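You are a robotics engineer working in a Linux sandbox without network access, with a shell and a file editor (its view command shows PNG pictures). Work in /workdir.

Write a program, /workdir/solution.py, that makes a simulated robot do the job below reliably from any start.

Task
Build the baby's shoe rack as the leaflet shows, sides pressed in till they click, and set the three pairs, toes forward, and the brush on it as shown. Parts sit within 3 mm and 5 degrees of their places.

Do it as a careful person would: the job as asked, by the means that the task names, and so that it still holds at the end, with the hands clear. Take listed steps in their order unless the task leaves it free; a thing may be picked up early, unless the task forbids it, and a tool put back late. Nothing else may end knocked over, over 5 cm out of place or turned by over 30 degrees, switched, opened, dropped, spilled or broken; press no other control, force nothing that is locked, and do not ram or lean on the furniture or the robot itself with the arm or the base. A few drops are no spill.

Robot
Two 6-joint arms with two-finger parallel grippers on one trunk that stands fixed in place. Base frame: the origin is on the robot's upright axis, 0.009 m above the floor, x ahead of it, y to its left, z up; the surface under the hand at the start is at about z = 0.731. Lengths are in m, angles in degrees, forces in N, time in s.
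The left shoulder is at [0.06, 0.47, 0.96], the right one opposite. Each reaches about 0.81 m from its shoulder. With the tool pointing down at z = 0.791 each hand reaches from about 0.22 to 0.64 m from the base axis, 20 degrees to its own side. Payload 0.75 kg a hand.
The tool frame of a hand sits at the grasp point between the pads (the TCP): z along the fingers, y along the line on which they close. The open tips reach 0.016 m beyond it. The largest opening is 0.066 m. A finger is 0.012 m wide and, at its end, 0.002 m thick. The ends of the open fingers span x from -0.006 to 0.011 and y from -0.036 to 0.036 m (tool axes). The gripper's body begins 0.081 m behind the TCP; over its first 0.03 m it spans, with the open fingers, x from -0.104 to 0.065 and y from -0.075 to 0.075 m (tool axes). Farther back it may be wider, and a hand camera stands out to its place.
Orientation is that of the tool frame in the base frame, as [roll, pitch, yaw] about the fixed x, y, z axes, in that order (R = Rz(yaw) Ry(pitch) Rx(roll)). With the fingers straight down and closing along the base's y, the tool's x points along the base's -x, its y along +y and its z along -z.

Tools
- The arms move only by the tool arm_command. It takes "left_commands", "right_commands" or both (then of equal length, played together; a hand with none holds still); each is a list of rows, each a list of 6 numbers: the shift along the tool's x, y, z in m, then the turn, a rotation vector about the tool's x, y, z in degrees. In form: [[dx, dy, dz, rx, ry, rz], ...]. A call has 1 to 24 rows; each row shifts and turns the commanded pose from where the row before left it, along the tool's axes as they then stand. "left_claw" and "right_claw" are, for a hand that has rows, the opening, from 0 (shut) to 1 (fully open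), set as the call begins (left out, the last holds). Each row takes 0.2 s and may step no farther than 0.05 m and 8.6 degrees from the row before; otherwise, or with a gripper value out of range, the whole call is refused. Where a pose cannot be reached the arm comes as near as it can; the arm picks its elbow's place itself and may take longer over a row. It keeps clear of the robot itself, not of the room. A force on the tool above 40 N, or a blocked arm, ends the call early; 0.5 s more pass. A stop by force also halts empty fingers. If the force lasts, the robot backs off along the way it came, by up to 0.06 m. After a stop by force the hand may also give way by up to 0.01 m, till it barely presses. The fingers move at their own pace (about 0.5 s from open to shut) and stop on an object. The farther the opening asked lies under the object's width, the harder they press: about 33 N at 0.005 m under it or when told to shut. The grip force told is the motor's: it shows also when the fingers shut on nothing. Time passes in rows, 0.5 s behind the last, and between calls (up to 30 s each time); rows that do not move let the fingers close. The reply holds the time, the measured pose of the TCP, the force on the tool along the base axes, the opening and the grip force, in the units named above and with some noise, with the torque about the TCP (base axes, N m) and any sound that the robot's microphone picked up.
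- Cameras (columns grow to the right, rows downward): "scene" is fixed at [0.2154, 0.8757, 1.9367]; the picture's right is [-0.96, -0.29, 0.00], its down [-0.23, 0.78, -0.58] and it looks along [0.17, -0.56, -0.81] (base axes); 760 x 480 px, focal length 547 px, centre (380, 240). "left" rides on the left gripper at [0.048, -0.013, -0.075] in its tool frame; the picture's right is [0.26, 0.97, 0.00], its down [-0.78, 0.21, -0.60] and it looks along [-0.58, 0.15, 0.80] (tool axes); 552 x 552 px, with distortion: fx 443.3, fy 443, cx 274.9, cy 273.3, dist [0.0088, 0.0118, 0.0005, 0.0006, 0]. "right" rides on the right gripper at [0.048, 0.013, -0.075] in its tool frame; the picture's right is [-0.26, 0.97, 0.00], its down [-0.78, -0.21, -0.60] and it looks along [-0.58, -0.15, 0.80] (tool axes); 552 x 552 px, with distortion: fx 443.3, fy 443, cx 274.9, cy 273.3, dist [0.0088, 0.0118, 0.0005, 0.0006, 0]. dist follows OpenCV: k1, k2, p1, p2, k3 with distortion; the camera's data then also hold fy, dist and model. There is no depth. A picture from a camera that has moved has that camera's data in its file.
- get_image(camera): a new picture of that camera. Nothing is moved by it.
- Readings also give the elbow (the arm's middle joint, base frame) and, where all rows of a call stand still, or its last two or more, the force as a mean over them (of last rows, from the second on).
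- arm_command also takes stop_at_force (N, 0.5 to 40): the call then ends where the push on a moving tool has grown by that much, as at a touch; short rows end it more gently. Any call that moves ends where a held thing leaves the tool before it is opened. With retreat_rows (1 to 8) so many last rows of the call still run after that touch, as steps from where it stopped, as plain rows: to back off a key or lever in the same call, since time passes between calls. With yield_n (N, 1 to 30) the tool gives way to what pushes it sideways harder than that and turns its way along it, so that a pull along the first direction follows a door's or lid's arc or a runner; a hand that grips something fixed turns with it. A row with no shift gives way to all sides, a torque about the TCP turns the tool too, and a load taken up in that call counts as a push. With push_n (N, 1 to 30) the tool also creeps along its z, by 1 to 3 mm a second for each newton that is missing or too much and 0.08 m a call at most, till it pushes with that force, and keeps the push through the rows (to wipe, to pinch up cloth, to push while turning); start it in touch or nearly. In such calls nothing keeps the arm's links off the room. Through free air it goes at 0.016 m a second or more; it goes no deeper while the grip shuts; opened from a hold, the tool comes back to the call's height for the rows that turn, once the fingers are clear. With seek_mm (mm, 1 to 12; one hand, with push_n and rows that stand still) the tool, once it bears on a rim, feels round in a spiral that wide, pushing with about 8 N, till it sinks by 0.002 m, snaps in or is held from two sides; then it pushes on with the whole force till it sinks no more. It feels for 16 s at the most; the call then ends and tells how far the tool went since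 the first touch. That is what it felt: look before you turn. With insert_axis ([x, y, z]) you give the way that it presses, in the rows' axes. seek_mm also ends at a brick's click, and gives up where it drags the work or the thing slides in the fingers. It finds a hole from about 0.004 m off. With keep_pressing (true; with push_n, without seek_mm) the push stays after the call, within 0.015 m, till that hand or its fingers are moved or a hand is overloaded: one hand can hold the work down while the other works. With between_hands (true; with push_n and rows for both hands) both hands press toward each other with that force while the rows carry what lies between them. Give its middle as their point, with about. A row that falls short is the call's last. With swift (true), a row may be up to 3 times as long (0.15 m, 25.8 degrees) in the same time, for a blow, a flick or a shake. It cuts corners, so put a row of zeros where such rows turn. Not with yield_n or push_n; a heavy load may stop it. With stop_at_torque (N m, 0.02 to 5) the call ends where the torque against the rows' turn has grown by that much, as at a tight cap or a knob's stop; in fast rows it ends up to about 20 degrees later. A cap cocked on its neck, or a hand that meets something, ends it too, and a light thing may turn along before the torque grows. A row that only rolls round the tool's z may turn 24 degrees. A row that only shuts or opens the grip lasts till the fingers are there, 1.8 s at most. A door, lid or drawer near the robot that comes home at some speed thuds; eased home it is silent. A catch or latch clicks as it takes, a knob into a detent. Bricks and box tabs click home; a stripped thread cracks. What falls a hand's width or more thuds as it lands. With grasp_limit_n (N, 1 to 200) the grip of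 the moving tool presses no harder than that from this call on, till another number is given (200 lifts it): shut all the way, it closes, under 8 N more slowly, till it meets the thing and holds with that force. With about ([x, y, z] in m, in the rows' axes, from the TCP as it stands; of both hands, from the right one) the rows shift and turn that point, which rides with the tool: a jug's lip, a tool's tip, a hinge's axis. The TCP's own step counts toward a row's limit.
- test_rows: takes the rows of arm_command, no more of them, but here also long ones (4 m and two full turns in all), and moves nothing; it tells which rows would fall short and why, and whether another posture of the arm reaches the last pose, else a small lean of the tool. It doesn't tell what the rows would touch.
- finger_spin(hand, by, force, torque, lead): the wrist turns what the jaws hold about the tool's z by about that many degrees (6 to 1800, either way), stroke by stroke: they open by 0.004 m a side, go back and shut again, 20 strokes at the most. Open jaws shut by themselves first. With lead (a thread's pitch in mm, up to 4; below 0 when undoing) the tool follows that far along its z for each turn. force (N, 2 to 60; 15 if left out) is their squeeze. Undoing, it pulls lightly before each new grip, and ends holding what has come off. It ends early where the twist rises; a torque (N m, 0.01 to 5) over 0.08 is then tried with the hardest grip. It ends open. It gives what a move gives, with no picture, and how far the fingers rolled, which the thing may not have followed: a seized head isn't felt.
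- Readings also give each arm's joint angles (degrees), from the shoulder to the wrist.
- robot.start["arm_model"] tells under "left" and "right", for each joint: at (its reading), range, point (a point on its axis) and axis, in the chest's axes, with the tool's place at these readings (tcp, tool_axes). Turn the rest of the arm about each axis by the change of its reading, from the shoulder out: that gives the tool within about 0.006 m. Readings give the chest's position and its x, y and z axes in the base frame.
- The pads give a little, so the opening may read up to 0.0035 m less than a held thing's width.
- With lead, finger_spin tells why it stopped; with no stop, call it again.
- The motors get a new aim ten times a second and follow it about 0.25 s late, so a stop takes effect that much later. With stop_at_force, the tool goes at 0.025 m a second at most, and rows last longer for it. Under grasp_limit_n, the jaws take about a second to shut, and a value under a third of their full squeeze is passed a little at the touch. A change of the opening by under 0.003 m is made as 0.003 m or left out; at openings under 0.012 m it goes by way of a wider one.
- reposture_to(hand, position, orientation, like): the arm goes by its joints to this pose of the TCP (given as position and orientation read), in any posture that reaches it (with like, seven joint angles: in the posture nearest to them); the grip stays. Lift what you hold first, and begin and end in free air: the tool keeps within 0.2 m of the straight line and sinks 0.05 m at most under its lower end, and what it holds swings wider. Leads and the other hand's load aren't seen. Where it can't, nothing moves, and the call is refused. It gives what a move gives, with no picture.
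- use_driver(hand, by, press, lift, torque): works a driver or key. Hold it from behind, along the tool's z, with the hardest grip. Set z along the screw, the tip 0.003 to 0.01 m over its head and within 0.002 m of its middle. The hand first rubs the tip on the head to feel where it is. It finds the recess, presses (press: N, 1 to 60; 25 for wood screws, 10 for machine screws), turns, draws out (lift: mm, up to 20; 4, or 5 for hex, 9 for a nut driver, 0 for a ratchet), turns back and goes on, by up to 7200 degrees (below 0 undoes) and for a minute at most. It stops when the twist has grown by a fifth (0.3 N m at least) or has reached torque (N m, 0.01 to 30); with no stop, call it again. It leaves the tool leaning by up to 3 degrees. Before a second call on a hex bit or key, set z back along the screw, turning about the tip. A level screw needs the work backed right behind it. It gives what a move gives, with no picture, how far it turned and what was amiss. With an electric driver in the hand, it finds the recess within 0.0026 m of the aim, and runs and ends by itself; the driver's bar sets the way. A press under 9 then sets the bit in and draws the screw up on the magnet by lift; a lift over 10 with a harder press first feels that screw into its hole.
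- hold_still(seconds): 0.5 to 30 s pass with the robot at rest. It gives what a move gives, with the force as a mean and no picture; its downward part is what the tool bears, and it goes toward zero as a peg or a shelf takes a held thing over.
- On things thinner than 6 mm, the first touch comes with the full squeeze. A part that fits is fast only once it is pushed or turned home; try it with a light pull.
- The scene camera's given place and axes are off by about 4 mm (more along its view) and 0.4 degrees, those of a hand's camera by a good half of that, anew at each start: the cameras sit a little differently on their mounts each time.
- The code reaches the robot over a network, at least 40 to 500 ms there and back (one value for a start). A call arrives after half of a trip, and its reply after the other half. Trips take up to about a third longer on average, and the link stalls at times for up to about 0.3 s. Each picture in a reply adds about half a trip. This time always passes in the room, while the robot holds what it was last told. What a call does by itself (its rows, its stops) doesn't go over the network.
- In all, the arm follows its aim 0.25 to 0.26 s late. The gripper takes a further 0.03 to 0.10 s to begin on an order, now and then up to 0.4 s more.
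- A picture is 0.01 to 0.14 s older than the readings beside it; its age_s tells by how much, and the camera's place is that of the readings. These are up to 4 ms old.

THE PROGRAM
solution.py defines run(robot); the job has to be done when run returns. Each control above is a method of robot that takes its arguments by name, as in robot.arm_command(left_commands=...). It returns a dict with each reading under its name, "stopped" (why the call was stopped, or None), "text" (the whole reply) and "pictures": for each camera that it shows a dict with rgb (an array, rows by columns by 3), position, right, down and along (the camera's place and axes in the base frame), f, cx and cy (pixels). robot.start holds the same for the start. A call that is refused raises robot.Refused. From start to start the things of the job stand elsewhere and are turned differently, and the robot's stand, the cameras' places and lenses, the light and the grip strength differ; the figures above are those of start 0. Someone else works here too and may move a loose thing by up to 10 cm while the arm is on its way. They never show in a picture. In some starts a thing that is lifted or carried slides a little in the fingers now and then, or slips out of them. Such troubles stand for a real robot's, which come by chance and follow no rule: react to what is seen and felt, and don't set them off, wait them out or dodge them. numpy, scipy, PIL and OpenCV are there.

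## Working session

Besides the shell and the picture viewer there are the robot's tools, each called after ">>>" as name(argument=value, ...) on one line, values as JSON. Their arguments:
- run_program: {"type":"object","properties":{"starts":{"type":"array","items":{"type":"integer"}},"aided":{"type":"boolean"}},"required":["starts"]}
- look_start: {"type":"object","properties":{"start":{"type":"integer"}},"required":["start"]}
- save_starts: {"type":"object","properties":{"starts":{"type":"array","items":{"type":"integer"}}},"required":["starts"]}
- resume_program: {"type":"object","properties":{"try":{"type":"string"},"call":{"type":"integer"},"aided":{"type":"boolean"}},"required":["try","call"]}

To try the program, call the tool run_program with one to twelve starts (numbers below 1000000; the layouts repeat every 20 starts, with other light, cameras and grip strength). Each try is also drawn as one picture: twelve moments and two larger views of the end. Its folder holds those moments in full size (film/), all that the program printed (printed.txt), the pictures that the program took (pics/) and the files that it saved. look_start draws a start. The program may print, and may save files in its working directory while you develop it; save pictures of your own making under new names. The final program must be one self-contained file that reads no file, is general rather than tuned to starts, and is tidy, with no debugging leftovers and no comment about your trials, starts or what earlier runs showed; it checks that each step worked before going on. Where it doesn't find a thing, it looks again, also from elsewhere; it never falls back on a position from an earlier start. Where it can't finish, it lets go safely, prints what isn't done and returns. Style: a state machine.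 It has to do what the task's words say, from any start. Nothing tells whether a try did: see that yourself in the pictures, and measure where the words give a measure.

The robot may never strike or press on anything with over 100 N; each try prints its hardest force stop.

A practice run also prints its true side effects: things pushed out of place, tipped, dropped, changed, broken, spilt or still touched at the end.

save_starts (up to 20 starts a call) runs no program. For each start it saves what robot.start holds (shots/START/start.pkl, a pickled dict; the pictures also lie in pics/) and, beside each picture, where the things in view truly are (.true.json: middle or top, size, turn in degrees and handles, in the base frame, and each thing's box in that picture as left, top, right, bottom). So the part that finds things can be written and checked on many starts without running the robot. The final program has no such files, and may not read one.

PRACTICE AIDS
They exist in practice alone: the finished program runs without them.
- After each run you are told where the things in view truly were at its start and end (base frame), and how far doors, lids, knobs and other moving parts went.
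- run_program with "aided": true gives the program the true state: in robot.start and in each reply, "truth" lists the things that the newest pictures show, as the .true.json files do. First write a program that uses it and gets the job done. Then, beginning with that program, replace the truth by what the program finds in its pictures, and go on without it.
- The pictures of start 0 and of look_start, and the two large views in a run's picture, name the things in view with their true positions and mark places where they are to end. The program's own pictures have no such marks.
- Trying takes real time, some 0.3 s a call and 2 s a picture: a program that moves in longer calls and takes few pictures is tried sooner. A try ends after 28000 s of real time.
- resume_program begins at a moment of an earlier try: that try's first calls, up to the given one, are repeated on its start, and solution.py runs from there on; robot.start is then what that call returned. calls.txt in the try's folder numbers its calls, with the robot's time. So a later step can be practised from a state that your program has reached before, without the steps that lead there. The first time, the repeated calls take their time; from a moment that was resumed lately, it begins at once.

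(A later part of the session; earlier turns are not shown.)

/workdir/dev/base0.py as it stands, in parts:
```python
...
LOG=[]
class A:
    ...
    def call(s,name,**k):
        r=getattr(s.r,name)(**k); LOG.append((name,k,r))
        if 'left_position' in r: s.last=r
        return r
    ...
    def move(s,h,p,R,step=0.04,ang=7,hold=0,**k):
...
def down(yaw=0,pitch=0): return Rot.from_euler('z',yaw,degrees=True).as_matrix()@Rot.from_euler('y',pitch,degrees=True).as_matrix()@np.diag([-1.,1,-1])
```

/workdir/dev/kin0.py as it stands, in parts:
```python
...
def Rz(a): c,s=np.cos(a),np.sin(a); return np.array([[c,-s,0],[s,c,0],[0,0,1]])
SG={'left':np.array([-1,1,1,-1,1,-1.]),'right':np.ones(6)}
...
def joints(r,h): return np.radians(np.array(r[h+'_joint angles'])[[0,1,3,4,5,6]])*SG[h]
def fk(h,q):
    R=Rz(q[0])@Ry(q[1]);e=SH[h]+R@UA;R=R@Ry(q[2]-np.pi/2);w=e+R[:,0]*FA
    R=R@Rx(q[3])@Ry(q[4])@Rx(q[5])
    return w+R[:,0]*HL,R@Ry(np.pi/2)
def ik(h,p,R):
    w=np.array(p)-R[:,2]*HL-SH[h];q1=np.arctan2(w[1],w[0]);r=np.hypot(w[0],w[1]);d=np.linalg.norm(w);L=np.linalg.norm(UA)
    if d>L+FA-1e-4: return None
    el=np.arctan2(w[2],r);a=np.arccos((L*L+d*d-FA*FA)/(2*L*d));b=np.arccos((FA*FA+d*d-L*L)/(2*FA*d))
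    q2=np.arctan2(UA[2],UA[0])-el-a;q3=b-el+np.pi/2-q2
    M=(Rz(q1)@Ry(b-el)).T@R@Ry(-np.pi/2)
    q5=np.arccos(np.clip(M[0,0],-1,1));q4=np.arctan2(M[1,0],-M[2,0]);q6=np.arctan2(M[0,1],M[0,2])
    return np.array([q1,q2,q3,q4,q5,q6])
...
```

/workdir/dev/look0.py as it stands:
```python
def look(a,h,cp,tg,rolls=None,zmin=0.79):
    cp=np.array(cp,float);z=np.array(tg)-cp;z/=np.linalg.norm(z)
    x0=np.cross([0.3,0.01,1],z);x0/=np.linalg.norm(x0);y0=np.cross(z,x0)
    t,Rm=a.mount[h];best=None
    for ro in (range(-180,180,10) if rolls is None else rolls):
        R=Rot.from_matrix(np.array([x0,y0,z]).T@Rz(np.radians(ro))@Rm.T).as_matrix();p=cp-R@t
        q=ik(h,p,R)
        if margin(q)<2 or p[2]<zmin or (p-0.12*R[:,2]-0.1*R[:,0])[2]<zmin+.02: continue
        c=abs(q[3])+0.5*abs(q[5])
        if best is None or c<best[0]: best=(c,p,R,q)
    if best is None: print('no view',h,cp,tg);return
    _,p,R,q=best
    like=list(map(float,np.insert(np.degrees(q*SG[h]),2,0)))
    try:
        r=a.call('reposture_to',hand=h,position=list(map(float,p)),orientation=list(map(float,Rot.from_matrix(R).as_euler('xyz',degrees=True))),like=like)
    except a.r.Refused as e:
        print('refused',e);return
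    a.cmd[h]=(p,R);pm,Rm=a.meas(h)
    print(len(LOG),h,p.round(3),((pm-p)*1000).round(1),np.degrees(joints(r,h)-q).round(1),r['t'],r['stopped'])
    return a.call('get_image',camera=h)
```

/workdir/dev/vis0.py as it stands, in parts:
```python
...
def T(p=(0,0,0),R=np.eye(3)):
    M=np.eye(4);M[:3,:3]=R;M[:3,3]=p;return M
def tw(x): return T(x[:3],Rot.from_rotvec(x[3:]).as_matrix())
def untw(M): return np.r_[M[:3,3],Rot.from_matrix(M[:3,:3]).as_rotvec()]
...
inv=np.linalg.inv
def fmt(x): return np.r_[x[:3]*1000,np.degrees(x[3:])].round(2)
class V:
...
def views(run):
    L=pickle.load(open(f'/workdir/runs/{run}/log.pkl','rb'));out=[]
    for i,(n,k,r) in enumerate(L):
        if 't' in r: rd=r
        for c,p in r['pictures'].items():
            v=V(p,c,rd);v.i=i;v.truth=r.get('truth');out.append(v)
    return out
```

View /workdir/pics/m.png

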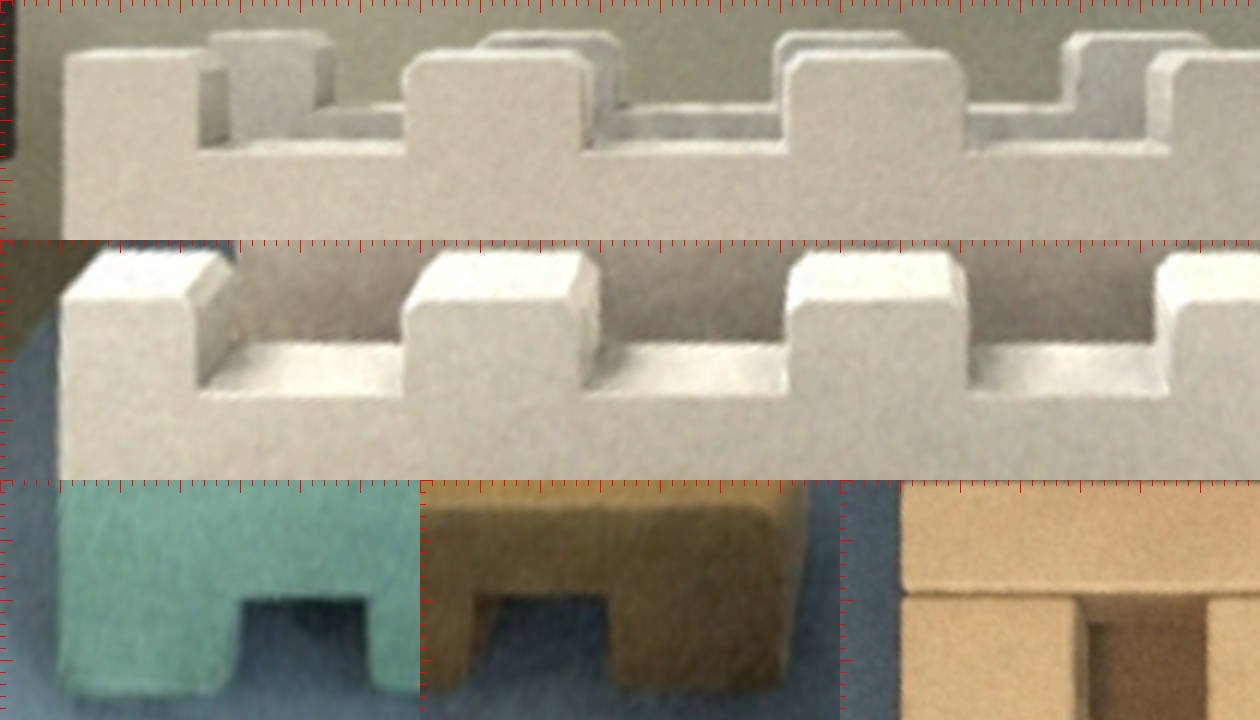

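```bash
cd /workdir/dev; cat > t4.py <<'E'
from geo0 import *
vs=views('004_start0');P,parts,g=pickle.load(open('ba4.pkl','rb'))
mount={v.name:inv(v.tool)@v.T0 for v in vs[1:3]}
for s in range(0,20,4):
    d=pickle.load(open(f'../shots/{s}/start.pkl','rb'))
    print([fmt(untw(inv(v.tool)@v.T0)) for v in (V(d['pictures'][h],h,d) for h in('left','right'))])
for h in ('left','right'):
    I=[i for i in P if vs[i].name==h];m=mount[h]
    Q=[ik(h,(vs[i].T0@inv(m))[:3,3],(vs[i].T0@inv(m))[:3,:3]) for i in I]
    def f(x): return np.array([fmt(untw(inv(tw(x[12:18])@T(*fk(h,q+x[:6]))@tw(x[6:12]))@P[i]@inv(m))*1000)/1000 for i,q in zip(I,Q)])
    for sg in ([1e-6]*12,[.003]*3+[.004]*3+[1e-6]*6,[.003]*3+[.004]*3+[.01]*3+[.02]*3):
        r=least_squares(lambda x:np.r_[(f(x)*[1,1,1,3,3,3]).ravel(),x[6:]/sg],np.zeros(18),diff_step=None,x_scale=1e-3,jac=lambda x:np.array([(np.r_[(f(x+e)*[1,1,1,3,3,3]).ravel(),(x+e)[6:]/sg]-np.r_[(f(x)*[1,1,1,3,3,3]).ravel(),x[6:]/sg])/1e-4 for e in np.eye(18)*1e-4]).T)
        print(h,np.degrees(r.x[:6]),fmt(r.x[6:12]),fmt(r.x[12:]),f(r.x).std(0))
    print(f(r.x).round(1))
E
python3 t4.py
```

```text
[array([ 47.4 , -12.74, -73.92, -31.03, -24.03,  72.44]), array([ 46.05,  11.97, -74.97, -25.71, -33.46, 100.8 ])]
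[array([ 47.64, -12.48, -73.72, -31.19, -24.  ,  72.43]), array([ 46.07,  11.92, -74.89, -25.66, -33.41, 100.81])]
[array([ 46.62, -12.57, -72.67, -31.16, -23.98,  72.41]), array([ 46.15,  11.79, -75.08, -25.66, -33.36, 100.78])]
[array([ 47.54, -12.41, -73.8 , -31.21, -24.03,  72.48]), array([ 46.1 ,  11.66, -74.98, -25.78, -33.37, 100.78])]
[array([ 47.44, -12.51, -73.59, -31.16, -24.02,  72.45]), array([ 45.91,  11.9 , -74.93, -25.71, -33.39, 100.83])]
left [-2.7297 -0.35    0.7702  6.3694 -2.4319 -0.6206] [ 0.  0.  0. -0.  0. -0.] [-0. -0. -0.  0. -0.  0.] [3.2768 2.5801 2.2269 0.4207 0.447  0.1964]
left [-2.8701 -0.418   0.8616  6.1892 -2.6555 -0.7089] [ 0.76  2.01  0.24 -0.25  0.22 -0.  ] [-0. -0.  0.  0. -0.  0.] [3.149  2.45   2.1615 0.3948 0.4757 0.2477]
left [-1.9865  0.0085  0.1229  6.3244 -2.5076  0.6395] [-0.66  1.83 -0.61  0.08  0.14  0.  ] [-4.7   1.53 -3.52  0.68 -0.09  0.53] [0.4579 0.5953 0.6337 0.2103 0.2573 0.1479]
[[-0.3  0.  -0.4 -0.1  0.1 -0.1]
 [-0.8  0.5  0.1 -0.  -0.   0.1]
 [-0.9 -0.2  0.9 -0.1  0.4 -0.2]
 [ 0.5 -0.   0.3 -0.1 -0.3  0.2]
 [ 0.  -0.2  0.2  0.1 -0.1  0.1]
 [ 0.5 -0.2 -0.1  0.1 -0.  -0. ]
 [-0.2  1.3 -0.5  0.1 -0.1  0.1]
 [-0.4 -0.1 -1.1 -0.   0.3 -0.2]
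 [ 0.3  0.6 -0.6  0.1 -0.1  0. ]
 [ 0.4 -0.1  1.5 -0.1 -0.4 -0. ]
 [-0.1 -0.1 -0.1  0.2  0.6  0.1]
 [ 0.4  0.1 -0.3  0.4 -0.   0.1]
 [ 0.4 -1.5  0.2 -0.5 -0.  -0.3]]
right [-0.7635 -0.1311 -0.1524  1.7085 -0.2532  2.6873] [ 0. -0. -0. -0. -0.  0.] [ 0. -0.  0.  0.  0.  0.] [0.738  3.1643 1.4014 0.3116 0.1926 0.4936]
right [-0.7362  0.4622 -0.839   1.7415 -0.2134  2.7382] [ 3.29 -1.48 -1.5  -0.   -0.03  0.  ] [ 0.  0.  0. -0.  0.  0.] [0.8539 2.6379 0.8886 0.3216 0.2055 0.5099]
right [-0.6398  0.7442 -0.5178  1.816  -0.6162  2.8397] [ 4.81 -2.31 -0.51 -0.13 -0.2   0.  ] [ 2.82 -2.49  4.28 -0.1  -0.02  0.27] [0.944  1.3119 0.9592 0.2429 0.1838 0.4521]
[[ 0.4 -0.1 -1.2  0.1  0.   0.3]
 [ 0.7  1.7  1.7  0.2 -0.2  0.4]
 [ 0.1  0.3  0.1  0.3 -0.1  0.4]
 [ 0.1  1.2 -0.1 -0.4  0.3 -0.8]
 [-1.9 -1.8  0.3 -0.2 -0.1  0. ]
 [ 1.1 -1.6 -1.  -0.2 -0.3 -0.4]]
```

```bash
cd /workdir; sed -i 's/^    print(len(LOG).*$/    a.call("hold_still",seconds=0.5)/; s/print(.no view.,h,cp,tg);//' dev/look0.py; sed -i 's/^        print(h,.cmd.*$//' dev/base0.py; cat > dev/e4.py <<'E'
def run(robot):
    a=A(robot);rng=np.random.default_rng(1)
    try:
        a.move('right',[0.3,-0.45,1.05],down())
        a.move('left',[0.3,0.55,1.05],down())
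        a.call('get_image',camera='scene')
        tr=robot.start['truth'];c=np.array(tr[0]['centre'])
        for h,sg in (('left',1),('right',-1)):
            n=0
            while n<26:
                t=c+[rng.uniform(-.12,.12),sg*rng.uniform(0.02,.25),0]
                if look(a,h,t+[rng.uniform(-.15,.08),rng.uniform(-.15,.15),rng.uniform(.2,.33)],t,rolls=[rng.uniform(-180,180)],zmin=c[2]+.15): n+=1
            q0=ik(h,c+[-0.08,sg*0.17,0.17],down(-sg*20));a.call('reposture_to',hand=h,position=list(map(float,fk(h,q0)[0])),orientation=list(map(float,Rot.from_matrix(fk(h,q0)[1]).as_euler('xyz',degrees=True))),like=list(map(float,np.insert(np.degrees(q0*SG[h]),2,0))));a.cmd[h]=fk(h,q0)
            LOG.append(('mark',{'hyst':h},{'pictures':{}}))
            for k,d in enumerate([0,-3,-2.5,-2,-1.5,-1,-.5,0,.5,1,1.5,2,1.5,1,.5,0,-.5,-1,-1.5,-2,-2.5,-3]):
                q=q0+np.radians(d)*np.array([1,1,-1,1,1,1]);a.move(h,*fk(h,q),hold=2);LOG[-1][1]['q']=q;a.call('get_image',camera=h)
            for d in list(np.arange(-3,0,.1))+list(np.arange(0,-3,-.1)):
                q=q0+np.radians(d)*np.array([1,1,-1,1,1,1]);a.move(h,*fk(h,q));LOG[-1][1]['q']=q
            look(a,h,c+[-0.05,sg*0.08,0.22],c,zmin=c[2]+.11)
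            for o in (0.75,0.5,0.25,0.,1.):
                a.move(h,*a.cmd[h],hold=4,**{h+'_claw':o});a.call('get_image',camera=h)
            if h=='right':
                sh=sorted([t for t in tr if t['name']=='pram shoe'],key=lambda t:np.linalg.norm(np.array(t['centre'][:2])-[0.4,-0.4]))
                for t in sh[:2]:
                    t=np.array(t['centre']);look(a,h,t+[0,0,.25],t);look(a,h,t+[0,0,.17],t)
                    for an in range(0,360,60): look(a,h,t+Rz(np.radians(an))@[.11,0,.13],t,zmin=t[2]+.055)
                    for an in range(30,360,60): look(a,h,t+Rz(np.radians(an))@[.16,0,.10],t,zmin=t[2]+.055) if an>150 else 0
                    look(a,h,t+[0,0,.25],t)
            else: look(a,h,[0.35,0.5,1.1],[0.45,0.5,0.75])
    finally:
        pickle.dump(LOG,open('log.pkl','wb'))
E
cat dev/base0.py dev/kin0.py dev/look0.py dev/e4.py > solution.py; df -h . | tail -1
```

```text
/dev/vda        252G  1.6G   80G   2% /
```

>>> run_program(starts=[12,7,2], aided=true)

```text
start 12: the program ran to its end; ended at 654 s after 452 calls; force stops 0; side effects: none; picture: runs/006_start12/film.png
truly, at the start (base frame, m): rack plinth middle [0.367, 0.017, 0.746], turned -90.0 degrees; rack slat middle [0.212, 0.291, 0.746], turned -87.0 degrees; rack slat middle [0.27, 0.308, 0.746], turned -95.0 degrees; rack slat middle [0.368, 0.315, 0.746], turned -91.0 degrees; heel rail middle [0.326, 0.333, 0.754], turned -87.0 degrees; rack slat middle [0.412, 0.332, 0.746], turned -88.0 degrees; rack slat middle [0.474, 0.333, 0.746], turned -81.0 degrees; rack slat middle [0.576, 0.113, 0.746], turned 96.0 degrees; heel rail middle [0.623, 0.403, 0.754], turned 56.0 degrees; pram shoe middle [0.527, -0.311, 0.751], turned 106.0 degrees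; pram shoe middle [0.673, -0.286, 0.751], turned 61.0 degrees; pram shoe middle [0.303, -0.275, 0.751], turned 106.0 degrees; pram shoe middle [0.273, -0.4, 0.751], turned 135.0 degrees; pram shoe middle [0.451, -0.492, 0.751], turned -9.0 degrees; pram shoe middle [0.416, -0.296, 0.751], turned 14.0 degrees; small shoe brush middle [0.61, -0.178, 0.751], turned -147.0 degrees
truly, at the end (base frame, m): rack plinth middle [0.366, 0.025, 0.746], turned -89.0 degrees; rack slat middle [0.212, 0.291, 0.746], turned -87.0 degrees; rack slat middle [0.27, 0.308, 0.746], turned -95.0 degrees; rack slat middle [0.368, 0.315, 0.746], turned -91.0 degrees; heel rail middle [0.326, 0.333, 0.754], turned -87.0 degrees; rack slat middle [0.412, 0.332, 0.746], turned -88.0 degrees; rack slat middle [0.474, 0.333, 0.746], turned -81.0 degrees; rack slat middle [0.576, 0.113, 0.746], turned 96.0 degrees; heel rail middle [0.623, 0.403, 0.754], turned 56.0 degrees; pram shoe middle [0.527, -0.311, 0.751], turned 106.0 degrees; pram shoe middle [0.673, -0.286, 0.751], turned 61.0 degrees; pram shoe middle [0.303, -0.275, 0.751], turned 106.0 degrees; pram shoe middle [0.273, -0.4, 0.751], turned 135.0 degrees; pram shoe middle [0.451, -0.492, 0.751], turned -9.0 degrees; pram shoe middle [0.416, -0.296, 0.751], turned 14.0 degrees; small shoe brush middle [0.61, -0.178, 0.751], turned -147.0 degrees

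start 7: the program ran to its end; ended at 426 s after 452 calls; force stops 1, the hardest at 41 N; side effects: none; picture: runs/006_start7/film.png
truly, at the start (base frame, m): rack plinth middle [0.364, 0.015, 0.757], turned -87.0 degrees; rack slat middle [0.225, 0.313, 0.757], turned -91.0 degrees; rack slat middle [0.265, 0.296, 0.757], turned -90.0 degrees; rack slat middle [0.347, 0.305, 0.757], turned -89.0 degrees; heel rail middle [0.304, 0.314, 0.765], turned -88.0 degrees; rack slat middle [0.391, 0.297, 0.757], turned -90.0 degrees; rack slat middle [0.444, 0.32, 0.757], turned -92.0 degrees; rack slat middle [0.669, 0.336, 0.757], turned -149.0 degrees; heel rail middle [0.486, 0.327, 0.765], turned -90.0 degrees; pram shoe middle [0.501, -0.447, 0.763], turned 110.0 degrees; pram shoe middle [0.39, -0.293, 0.763], turned 124.0 degrees; pram shoe middle [0.265, -0.328, 0.763], turned 89.0 degrees; pram shoe middle [0.26, -0.483, 0.763], turned 20.0 degrees; pram shoe middle [0.566, -0.213, 0.763], turned -76.0 degrees; pram shoe middle [0.381, -0.416, 0.763], turned -160.0 degrees; small shoe brush middle [0.581, -0.017, 0.762], turned 114.0 degrees
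truly, at the end (base frame, m): rack plinth middle [0.377, 0.039, 0.757], turned -92.0 degrees; rack slat middle [0.225, 0.313, 0.757], turned -91.0 degrees; rack slat middle [0.265, 0.296, 0.757], turned -90.0 degrees; rack slat middle [0.347, 0.305, 0.757], turned -89.0 degrees; heel rail middle [0.304, 0.314, 0.765], turned -88.0 degrees; rack slat middle [0.391, 0.297, 0.757], turned -90.0 degrees; rack slat middle [0.444, 0.32, 0.757], turned -92.0 degrees; rack slat middle [0.669, 0.336, 0.757], turned -149.0 degrees; heel rail middle [0.486, 0.327, 0.765], turned -90.0 degrees; pram shoe middle [0.501, -0.447, 0.763], turned 110.0 degrees; pram shoe middle [0.39, -0.293, 0.763], turned 124.0 degrees; pram shoe middle [0.265, -0.328, 0.763], turned 89.0 degrees; pram shoe middle [0.26, -0.483, 0.763], turned 20.0 degrees; pram shoe middle [0.566, -0.213, 0.763], turned -76.0 degrees; pram shoe middle [0.381, -0.416, 0.763], turned -160.0 degrees; small shoe brush middle [0.581, -0.017, 0.762], turned 114.0 degrees

start 2: the program ran to its end; ended at 460 s after 452 calls; force stops 0; side effects: none; picture: runs/006_start2/film.png
truly, at the start (base frame, m): rack plinth middle [0.405, 0.022, 0.758], turned -82.0 degrees; rack slat middle [0.234, 0.328, 0.758], turned -79.0 degrees; rack slat middle [0.297, 0.294, 0.758], turned -86.0 degrees; rack slat middle [0.382, 0.333, 0.758], turned -88.0 degrees; heel rail middle [0.333, 0.321, 0.766], turned -86.0 degrees; rack slat middle [0.42, 0.342, 0.758], turned -87.0 degrees; rack slat middle [0.571, 0.353, 0.758], turned 93.0 degrees; rack slat middle [0.522, 0.331, 0.758], turned -83.0 degrees; heel rail middle [0.475, 0.328, 0.766], turned -88.0 degrees; pram shoe middle [0.608, -0.26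, 0.763], turned 89.0 degrees; pram shoe middle [0.591, -0.328, 0.763], turned 96.0 degrees; pram shoe middle [0.304, -0.196, 0.763], turned 96.0 degrees; pram shoe middle [0.318, -0.383, 0.763], turned 116.0 degrees; pram shoe middle [0.637, -0.437, 0.763], turned 135.0 degrees; pram shoe middle [0.467, -0.419, 0.763], turned 69.0 degrees; small shoe brush middle [0.629, -0.001, 0.763], turned 106.0 degrees
truly, at the end (base frame, m): rack plinth middle [0.405, 0.022, 0.758], turned -82.0 degrees; rack slat middle [0.234, 0.328, 0.758], turned -79.0 degrees; rack slat middle [0.297, 0.294, 0.758], turned -86.0 degrees; rack slat middle [0.382, 0.333, 0.758], turned -88.0 degrees; heel rail middle [0.333, 0.321, 0.766], turned -86.0 degrees; rack slat middle [0.42, 0.342, 0.758], turned -87.0 degrees; rack slat middle [0.571, 0.353, 0.758], turned 93.0 degrees; rack slat middle [0.522, 0.331, 0.758], turned -83.0 degrees; heel rail middle [0.475, 0.328, 0.766], turned -88.0 degrees; pram shoe middle [0.608, -0.26, 0.763], turned 89.0 degrees; pram shoe middle [0.591, -0.328, 0.763], turned 96.0 degrees; pram shoe middle [0.304, -0.196, 0.763], turned 96.0 degrees; pram shoe middle [0.318, -0.383, 0.763], turned 116.0 degrees; pram shoe middle [0.637, -0.437, 0.763], turned 135.0 degrees; pram shoe middle [0.467, -0.419, 0.763], turned 69.0 degrees; small shoe brush middle [0.629, -0.001, 0.763], turned 106.0 degrees
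```

```bash
cd /workdir/dev; cat > t5.py <<'E'
from vis0 import *
for run in('006_start12','006_start7','006_start2'):
    L=pickle.load(open(f'../runs/{run}/log.pkl','rb'));c=None;t=0
    for i,(n,k,r) in enumerate(L):
        if n=='mark':continue
        p=[x for x in r.get('truth',[]) if x['name']=='rack plinth']
        if p and p[0]['centre']!=c: c=p[0]['centre'];print(run,i,n,c,L[i-2][0],L[i-2][1].get('position'))
        x=[l for l in r['text'].split('\n') if not l.startswith(('left_','right_','chest','t:','taken','left joints','right joints'))]
        if x and n!='hold_still': print(i,n,x,r['stopped'])
    for h in('left','right'):
        D=np.array([np.r_[np.degrees(k['q']),np.degrees(joints(r,h))] for n,k,r in L if 'q' in k and h+'_commands' in k])
        if run=='006_start2':
            print(h,D[0,:6]);print(np.c_[D[:,0]-D[0,0],D[:,6:]-D[:,:6]][[0,1,2,3,4,5,8,11,12,13,14,15,18,21]].round(2))
        np.save(f'hy_{run}_{h}.npy',D)
im=np.full((900,1500,3),255,np.uint8)
for a,run in enumerate(('006_start12','006_start7','006_start2')):
  for b,h in enumerate(('left','right')):
    D=np.load(f'hy_{run}_{h}.npy')
    for j in range(6):
        o=np.array([j*250+125,a*300+150]);cv2.line(im,(o[0]-120,o[1]),(o[0]+120,o[1]),(200,200,200))
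        P=np.c_[(D[:,j]-D[0,j])*38,-(D[:,6+j]-D[0,j])*38]+o
        cv2.polylines(im,[P[1:].astype(int)],False,[(255,0,0),(0,0,255)][b],1)
cv2.imwrite('../pics/m.png',im)
E
python3 t5.py
```

```text
006_start12 0 start [0.367, 0.017, 0.746] hold_still None
006_start12 440 reposture_to [0.366, 0.025, 0.746] hold_still None
006_start7 0 start [0.364, 0.015, 0.757] hold_still None
006_start7 437 reposture_to [0.377, 0.039, 0.757] hold_still None
440 reposture_to ['stops so far: 1, the hardest at 41 N', 'stopped (right hand): the force on the tool passed its limit at 41 N (the readings are from after the stop); the commanded pose is now the measured one'] stopped (right hand): the force on the tool passed its limit at 41 N (the readings are from after the stop); the commanded pose is now the measured one
443 reposture_to ['stops so far: 1, the hardest at 41 N'] None
446 reposture_to ['stops so far: 1, the hardest at 41 N'] None
449 reposture_to ['stops so far: 1, the hardest at 41 N'] None
452 reposture_to ['stops so far: 1, the hardest at 41 N'] None
006_start2 0 start [0.405, 0.022, 0.758] hold_still None
left [-46.3715   9.5268 103.6989  -0.      66.7743 -26.3715]
[[ 0.    0.17  0.27  1.    0.    0.13 -0.03]
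 [-3.    0.17  1.67 -0.5   0.    0.53  0.47]
 [-2.5  -0.33  1.17  0.1   0.1  -0.07 -0.03]
 [-2.   -0.33  0.77  0.4   0.1   0.33 -0.03]
 [-1.5  -0.13  0.37  0.8   0.1   0.13 -0.03]
 [-1.   -0.03  0.37  0.9   0.1  -0.07  0.07]
 [ 0.5  -0.33  0.37  0.7   0.    0.23  0.07]
 [ 2.   -0.43  0.17  0.9  -0.1   0.03 -0.23]
 [ 1.5   0.07  0.67  0.4   0.    0.53  0.27]
 [ 1.    0.37  1.17  0.    0.    0.33  0.17]
 [ 0.5   0.47  1.57 -0.3   0.1   0.23  0.37]
 [ 0.    0.37  1.37  0.    0.1   0.23  0.47]
 [-1.5   0.27  1.47 -0.3   0.2   0.53 -0.03]
 [-3.    0.37  1.67 -0.3   0.2   0.33  0.27]]
right [50.5463 15.257  95.4458  0.     69.2972 30.5463]
[[ 0.   -0.15  0.34  1.05 -0.1  -0.1   0.55]
 [-3.    0.05  1.94 -0.55  0.1   0.5   0.25]
 [-2.5  -0.45  1.44  0.05 -0.   -0.1  -0.25]
 [-2.   -0.25  0.94  0.55 -0.2  -0.2  -0.35]
 [-1.5  -0.25  0.54  0.65 -0.1   0.   -0.15]
 [-1.   -0.25  0.44  0.85  0.1  -0.2  -0.45]
 [ 0.5  -0.15  0.54  0.95 -0.2  -0.3  -0.35]
 [ 2.   -0.05  0.44  0.95 -0.1  -0.2  -0.15]
 [ 1.5   0.15  0.94  0.45  0.2   0.3   0.25]
 [ 1.    0.45  1.44 -0.05 -0.1   0.2   0.45]
 [ 0.5   0.25  1.74  0.15 -0.1   0.    0.45]
 [ 0.    0.25  1.54  0.15  0.1   0.    0.25]
 [-1.5   0.15  1.64 -0.05  0.4   0.4  -0.05]
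 [-3.    0.05  1.34  0.15 -0.    0.4  -0.15]]
```

View /workdir/pics/m.png

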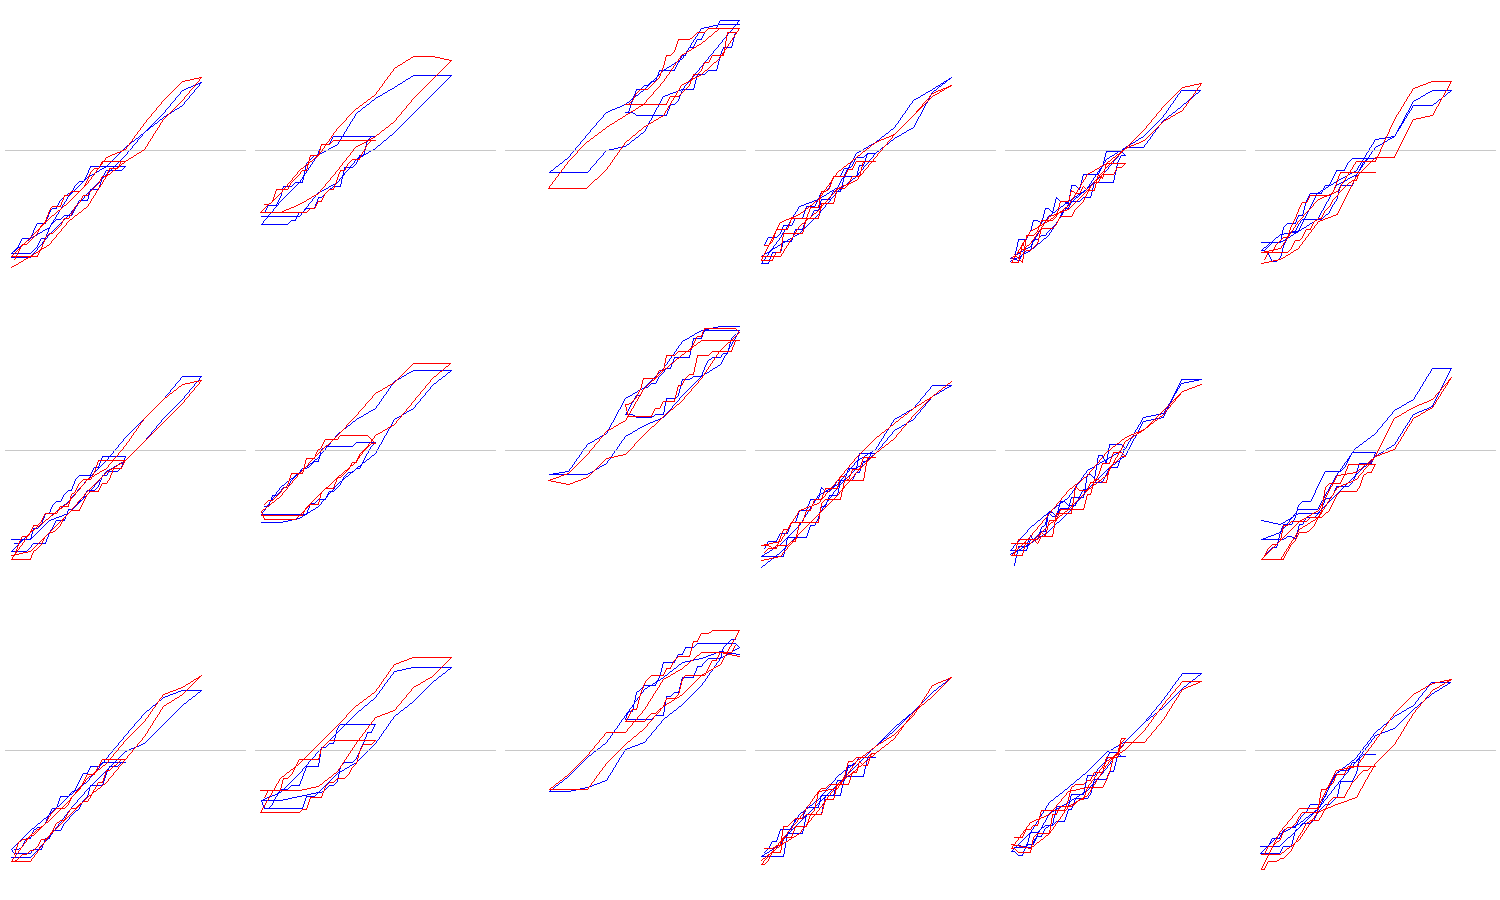

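```bash
cd /workdir/dev; cat > t6.py <<'E'
from vis0 import *
vs=views('006_start2');ims=[]
for k,v in enumerate(vs):
    if v.name=='left' and (v.gap<0.06 or vs[k-1].name=='left' and vs[k-1].gap<0.06):
        print(k,v.gap,v.rd['left_finger_force']);ims.append(cv2.resize((255*(v.rgb[:,:,::-1]/255)**.5).astype('u1'),None,fx=1.5,fy=1.5))
cv2.imwrite('../pics/m.png',np.vstack([np.hstack([ims[4],ims[1]]),np.hstack([ims[2],ims[3]])]))
E
python3 t6.py
```

```text
53 0.05 0.1
54 0.0328 0.1
55 0.0168 0.0
56 0.0 22.9
57 0.066 0.0
```

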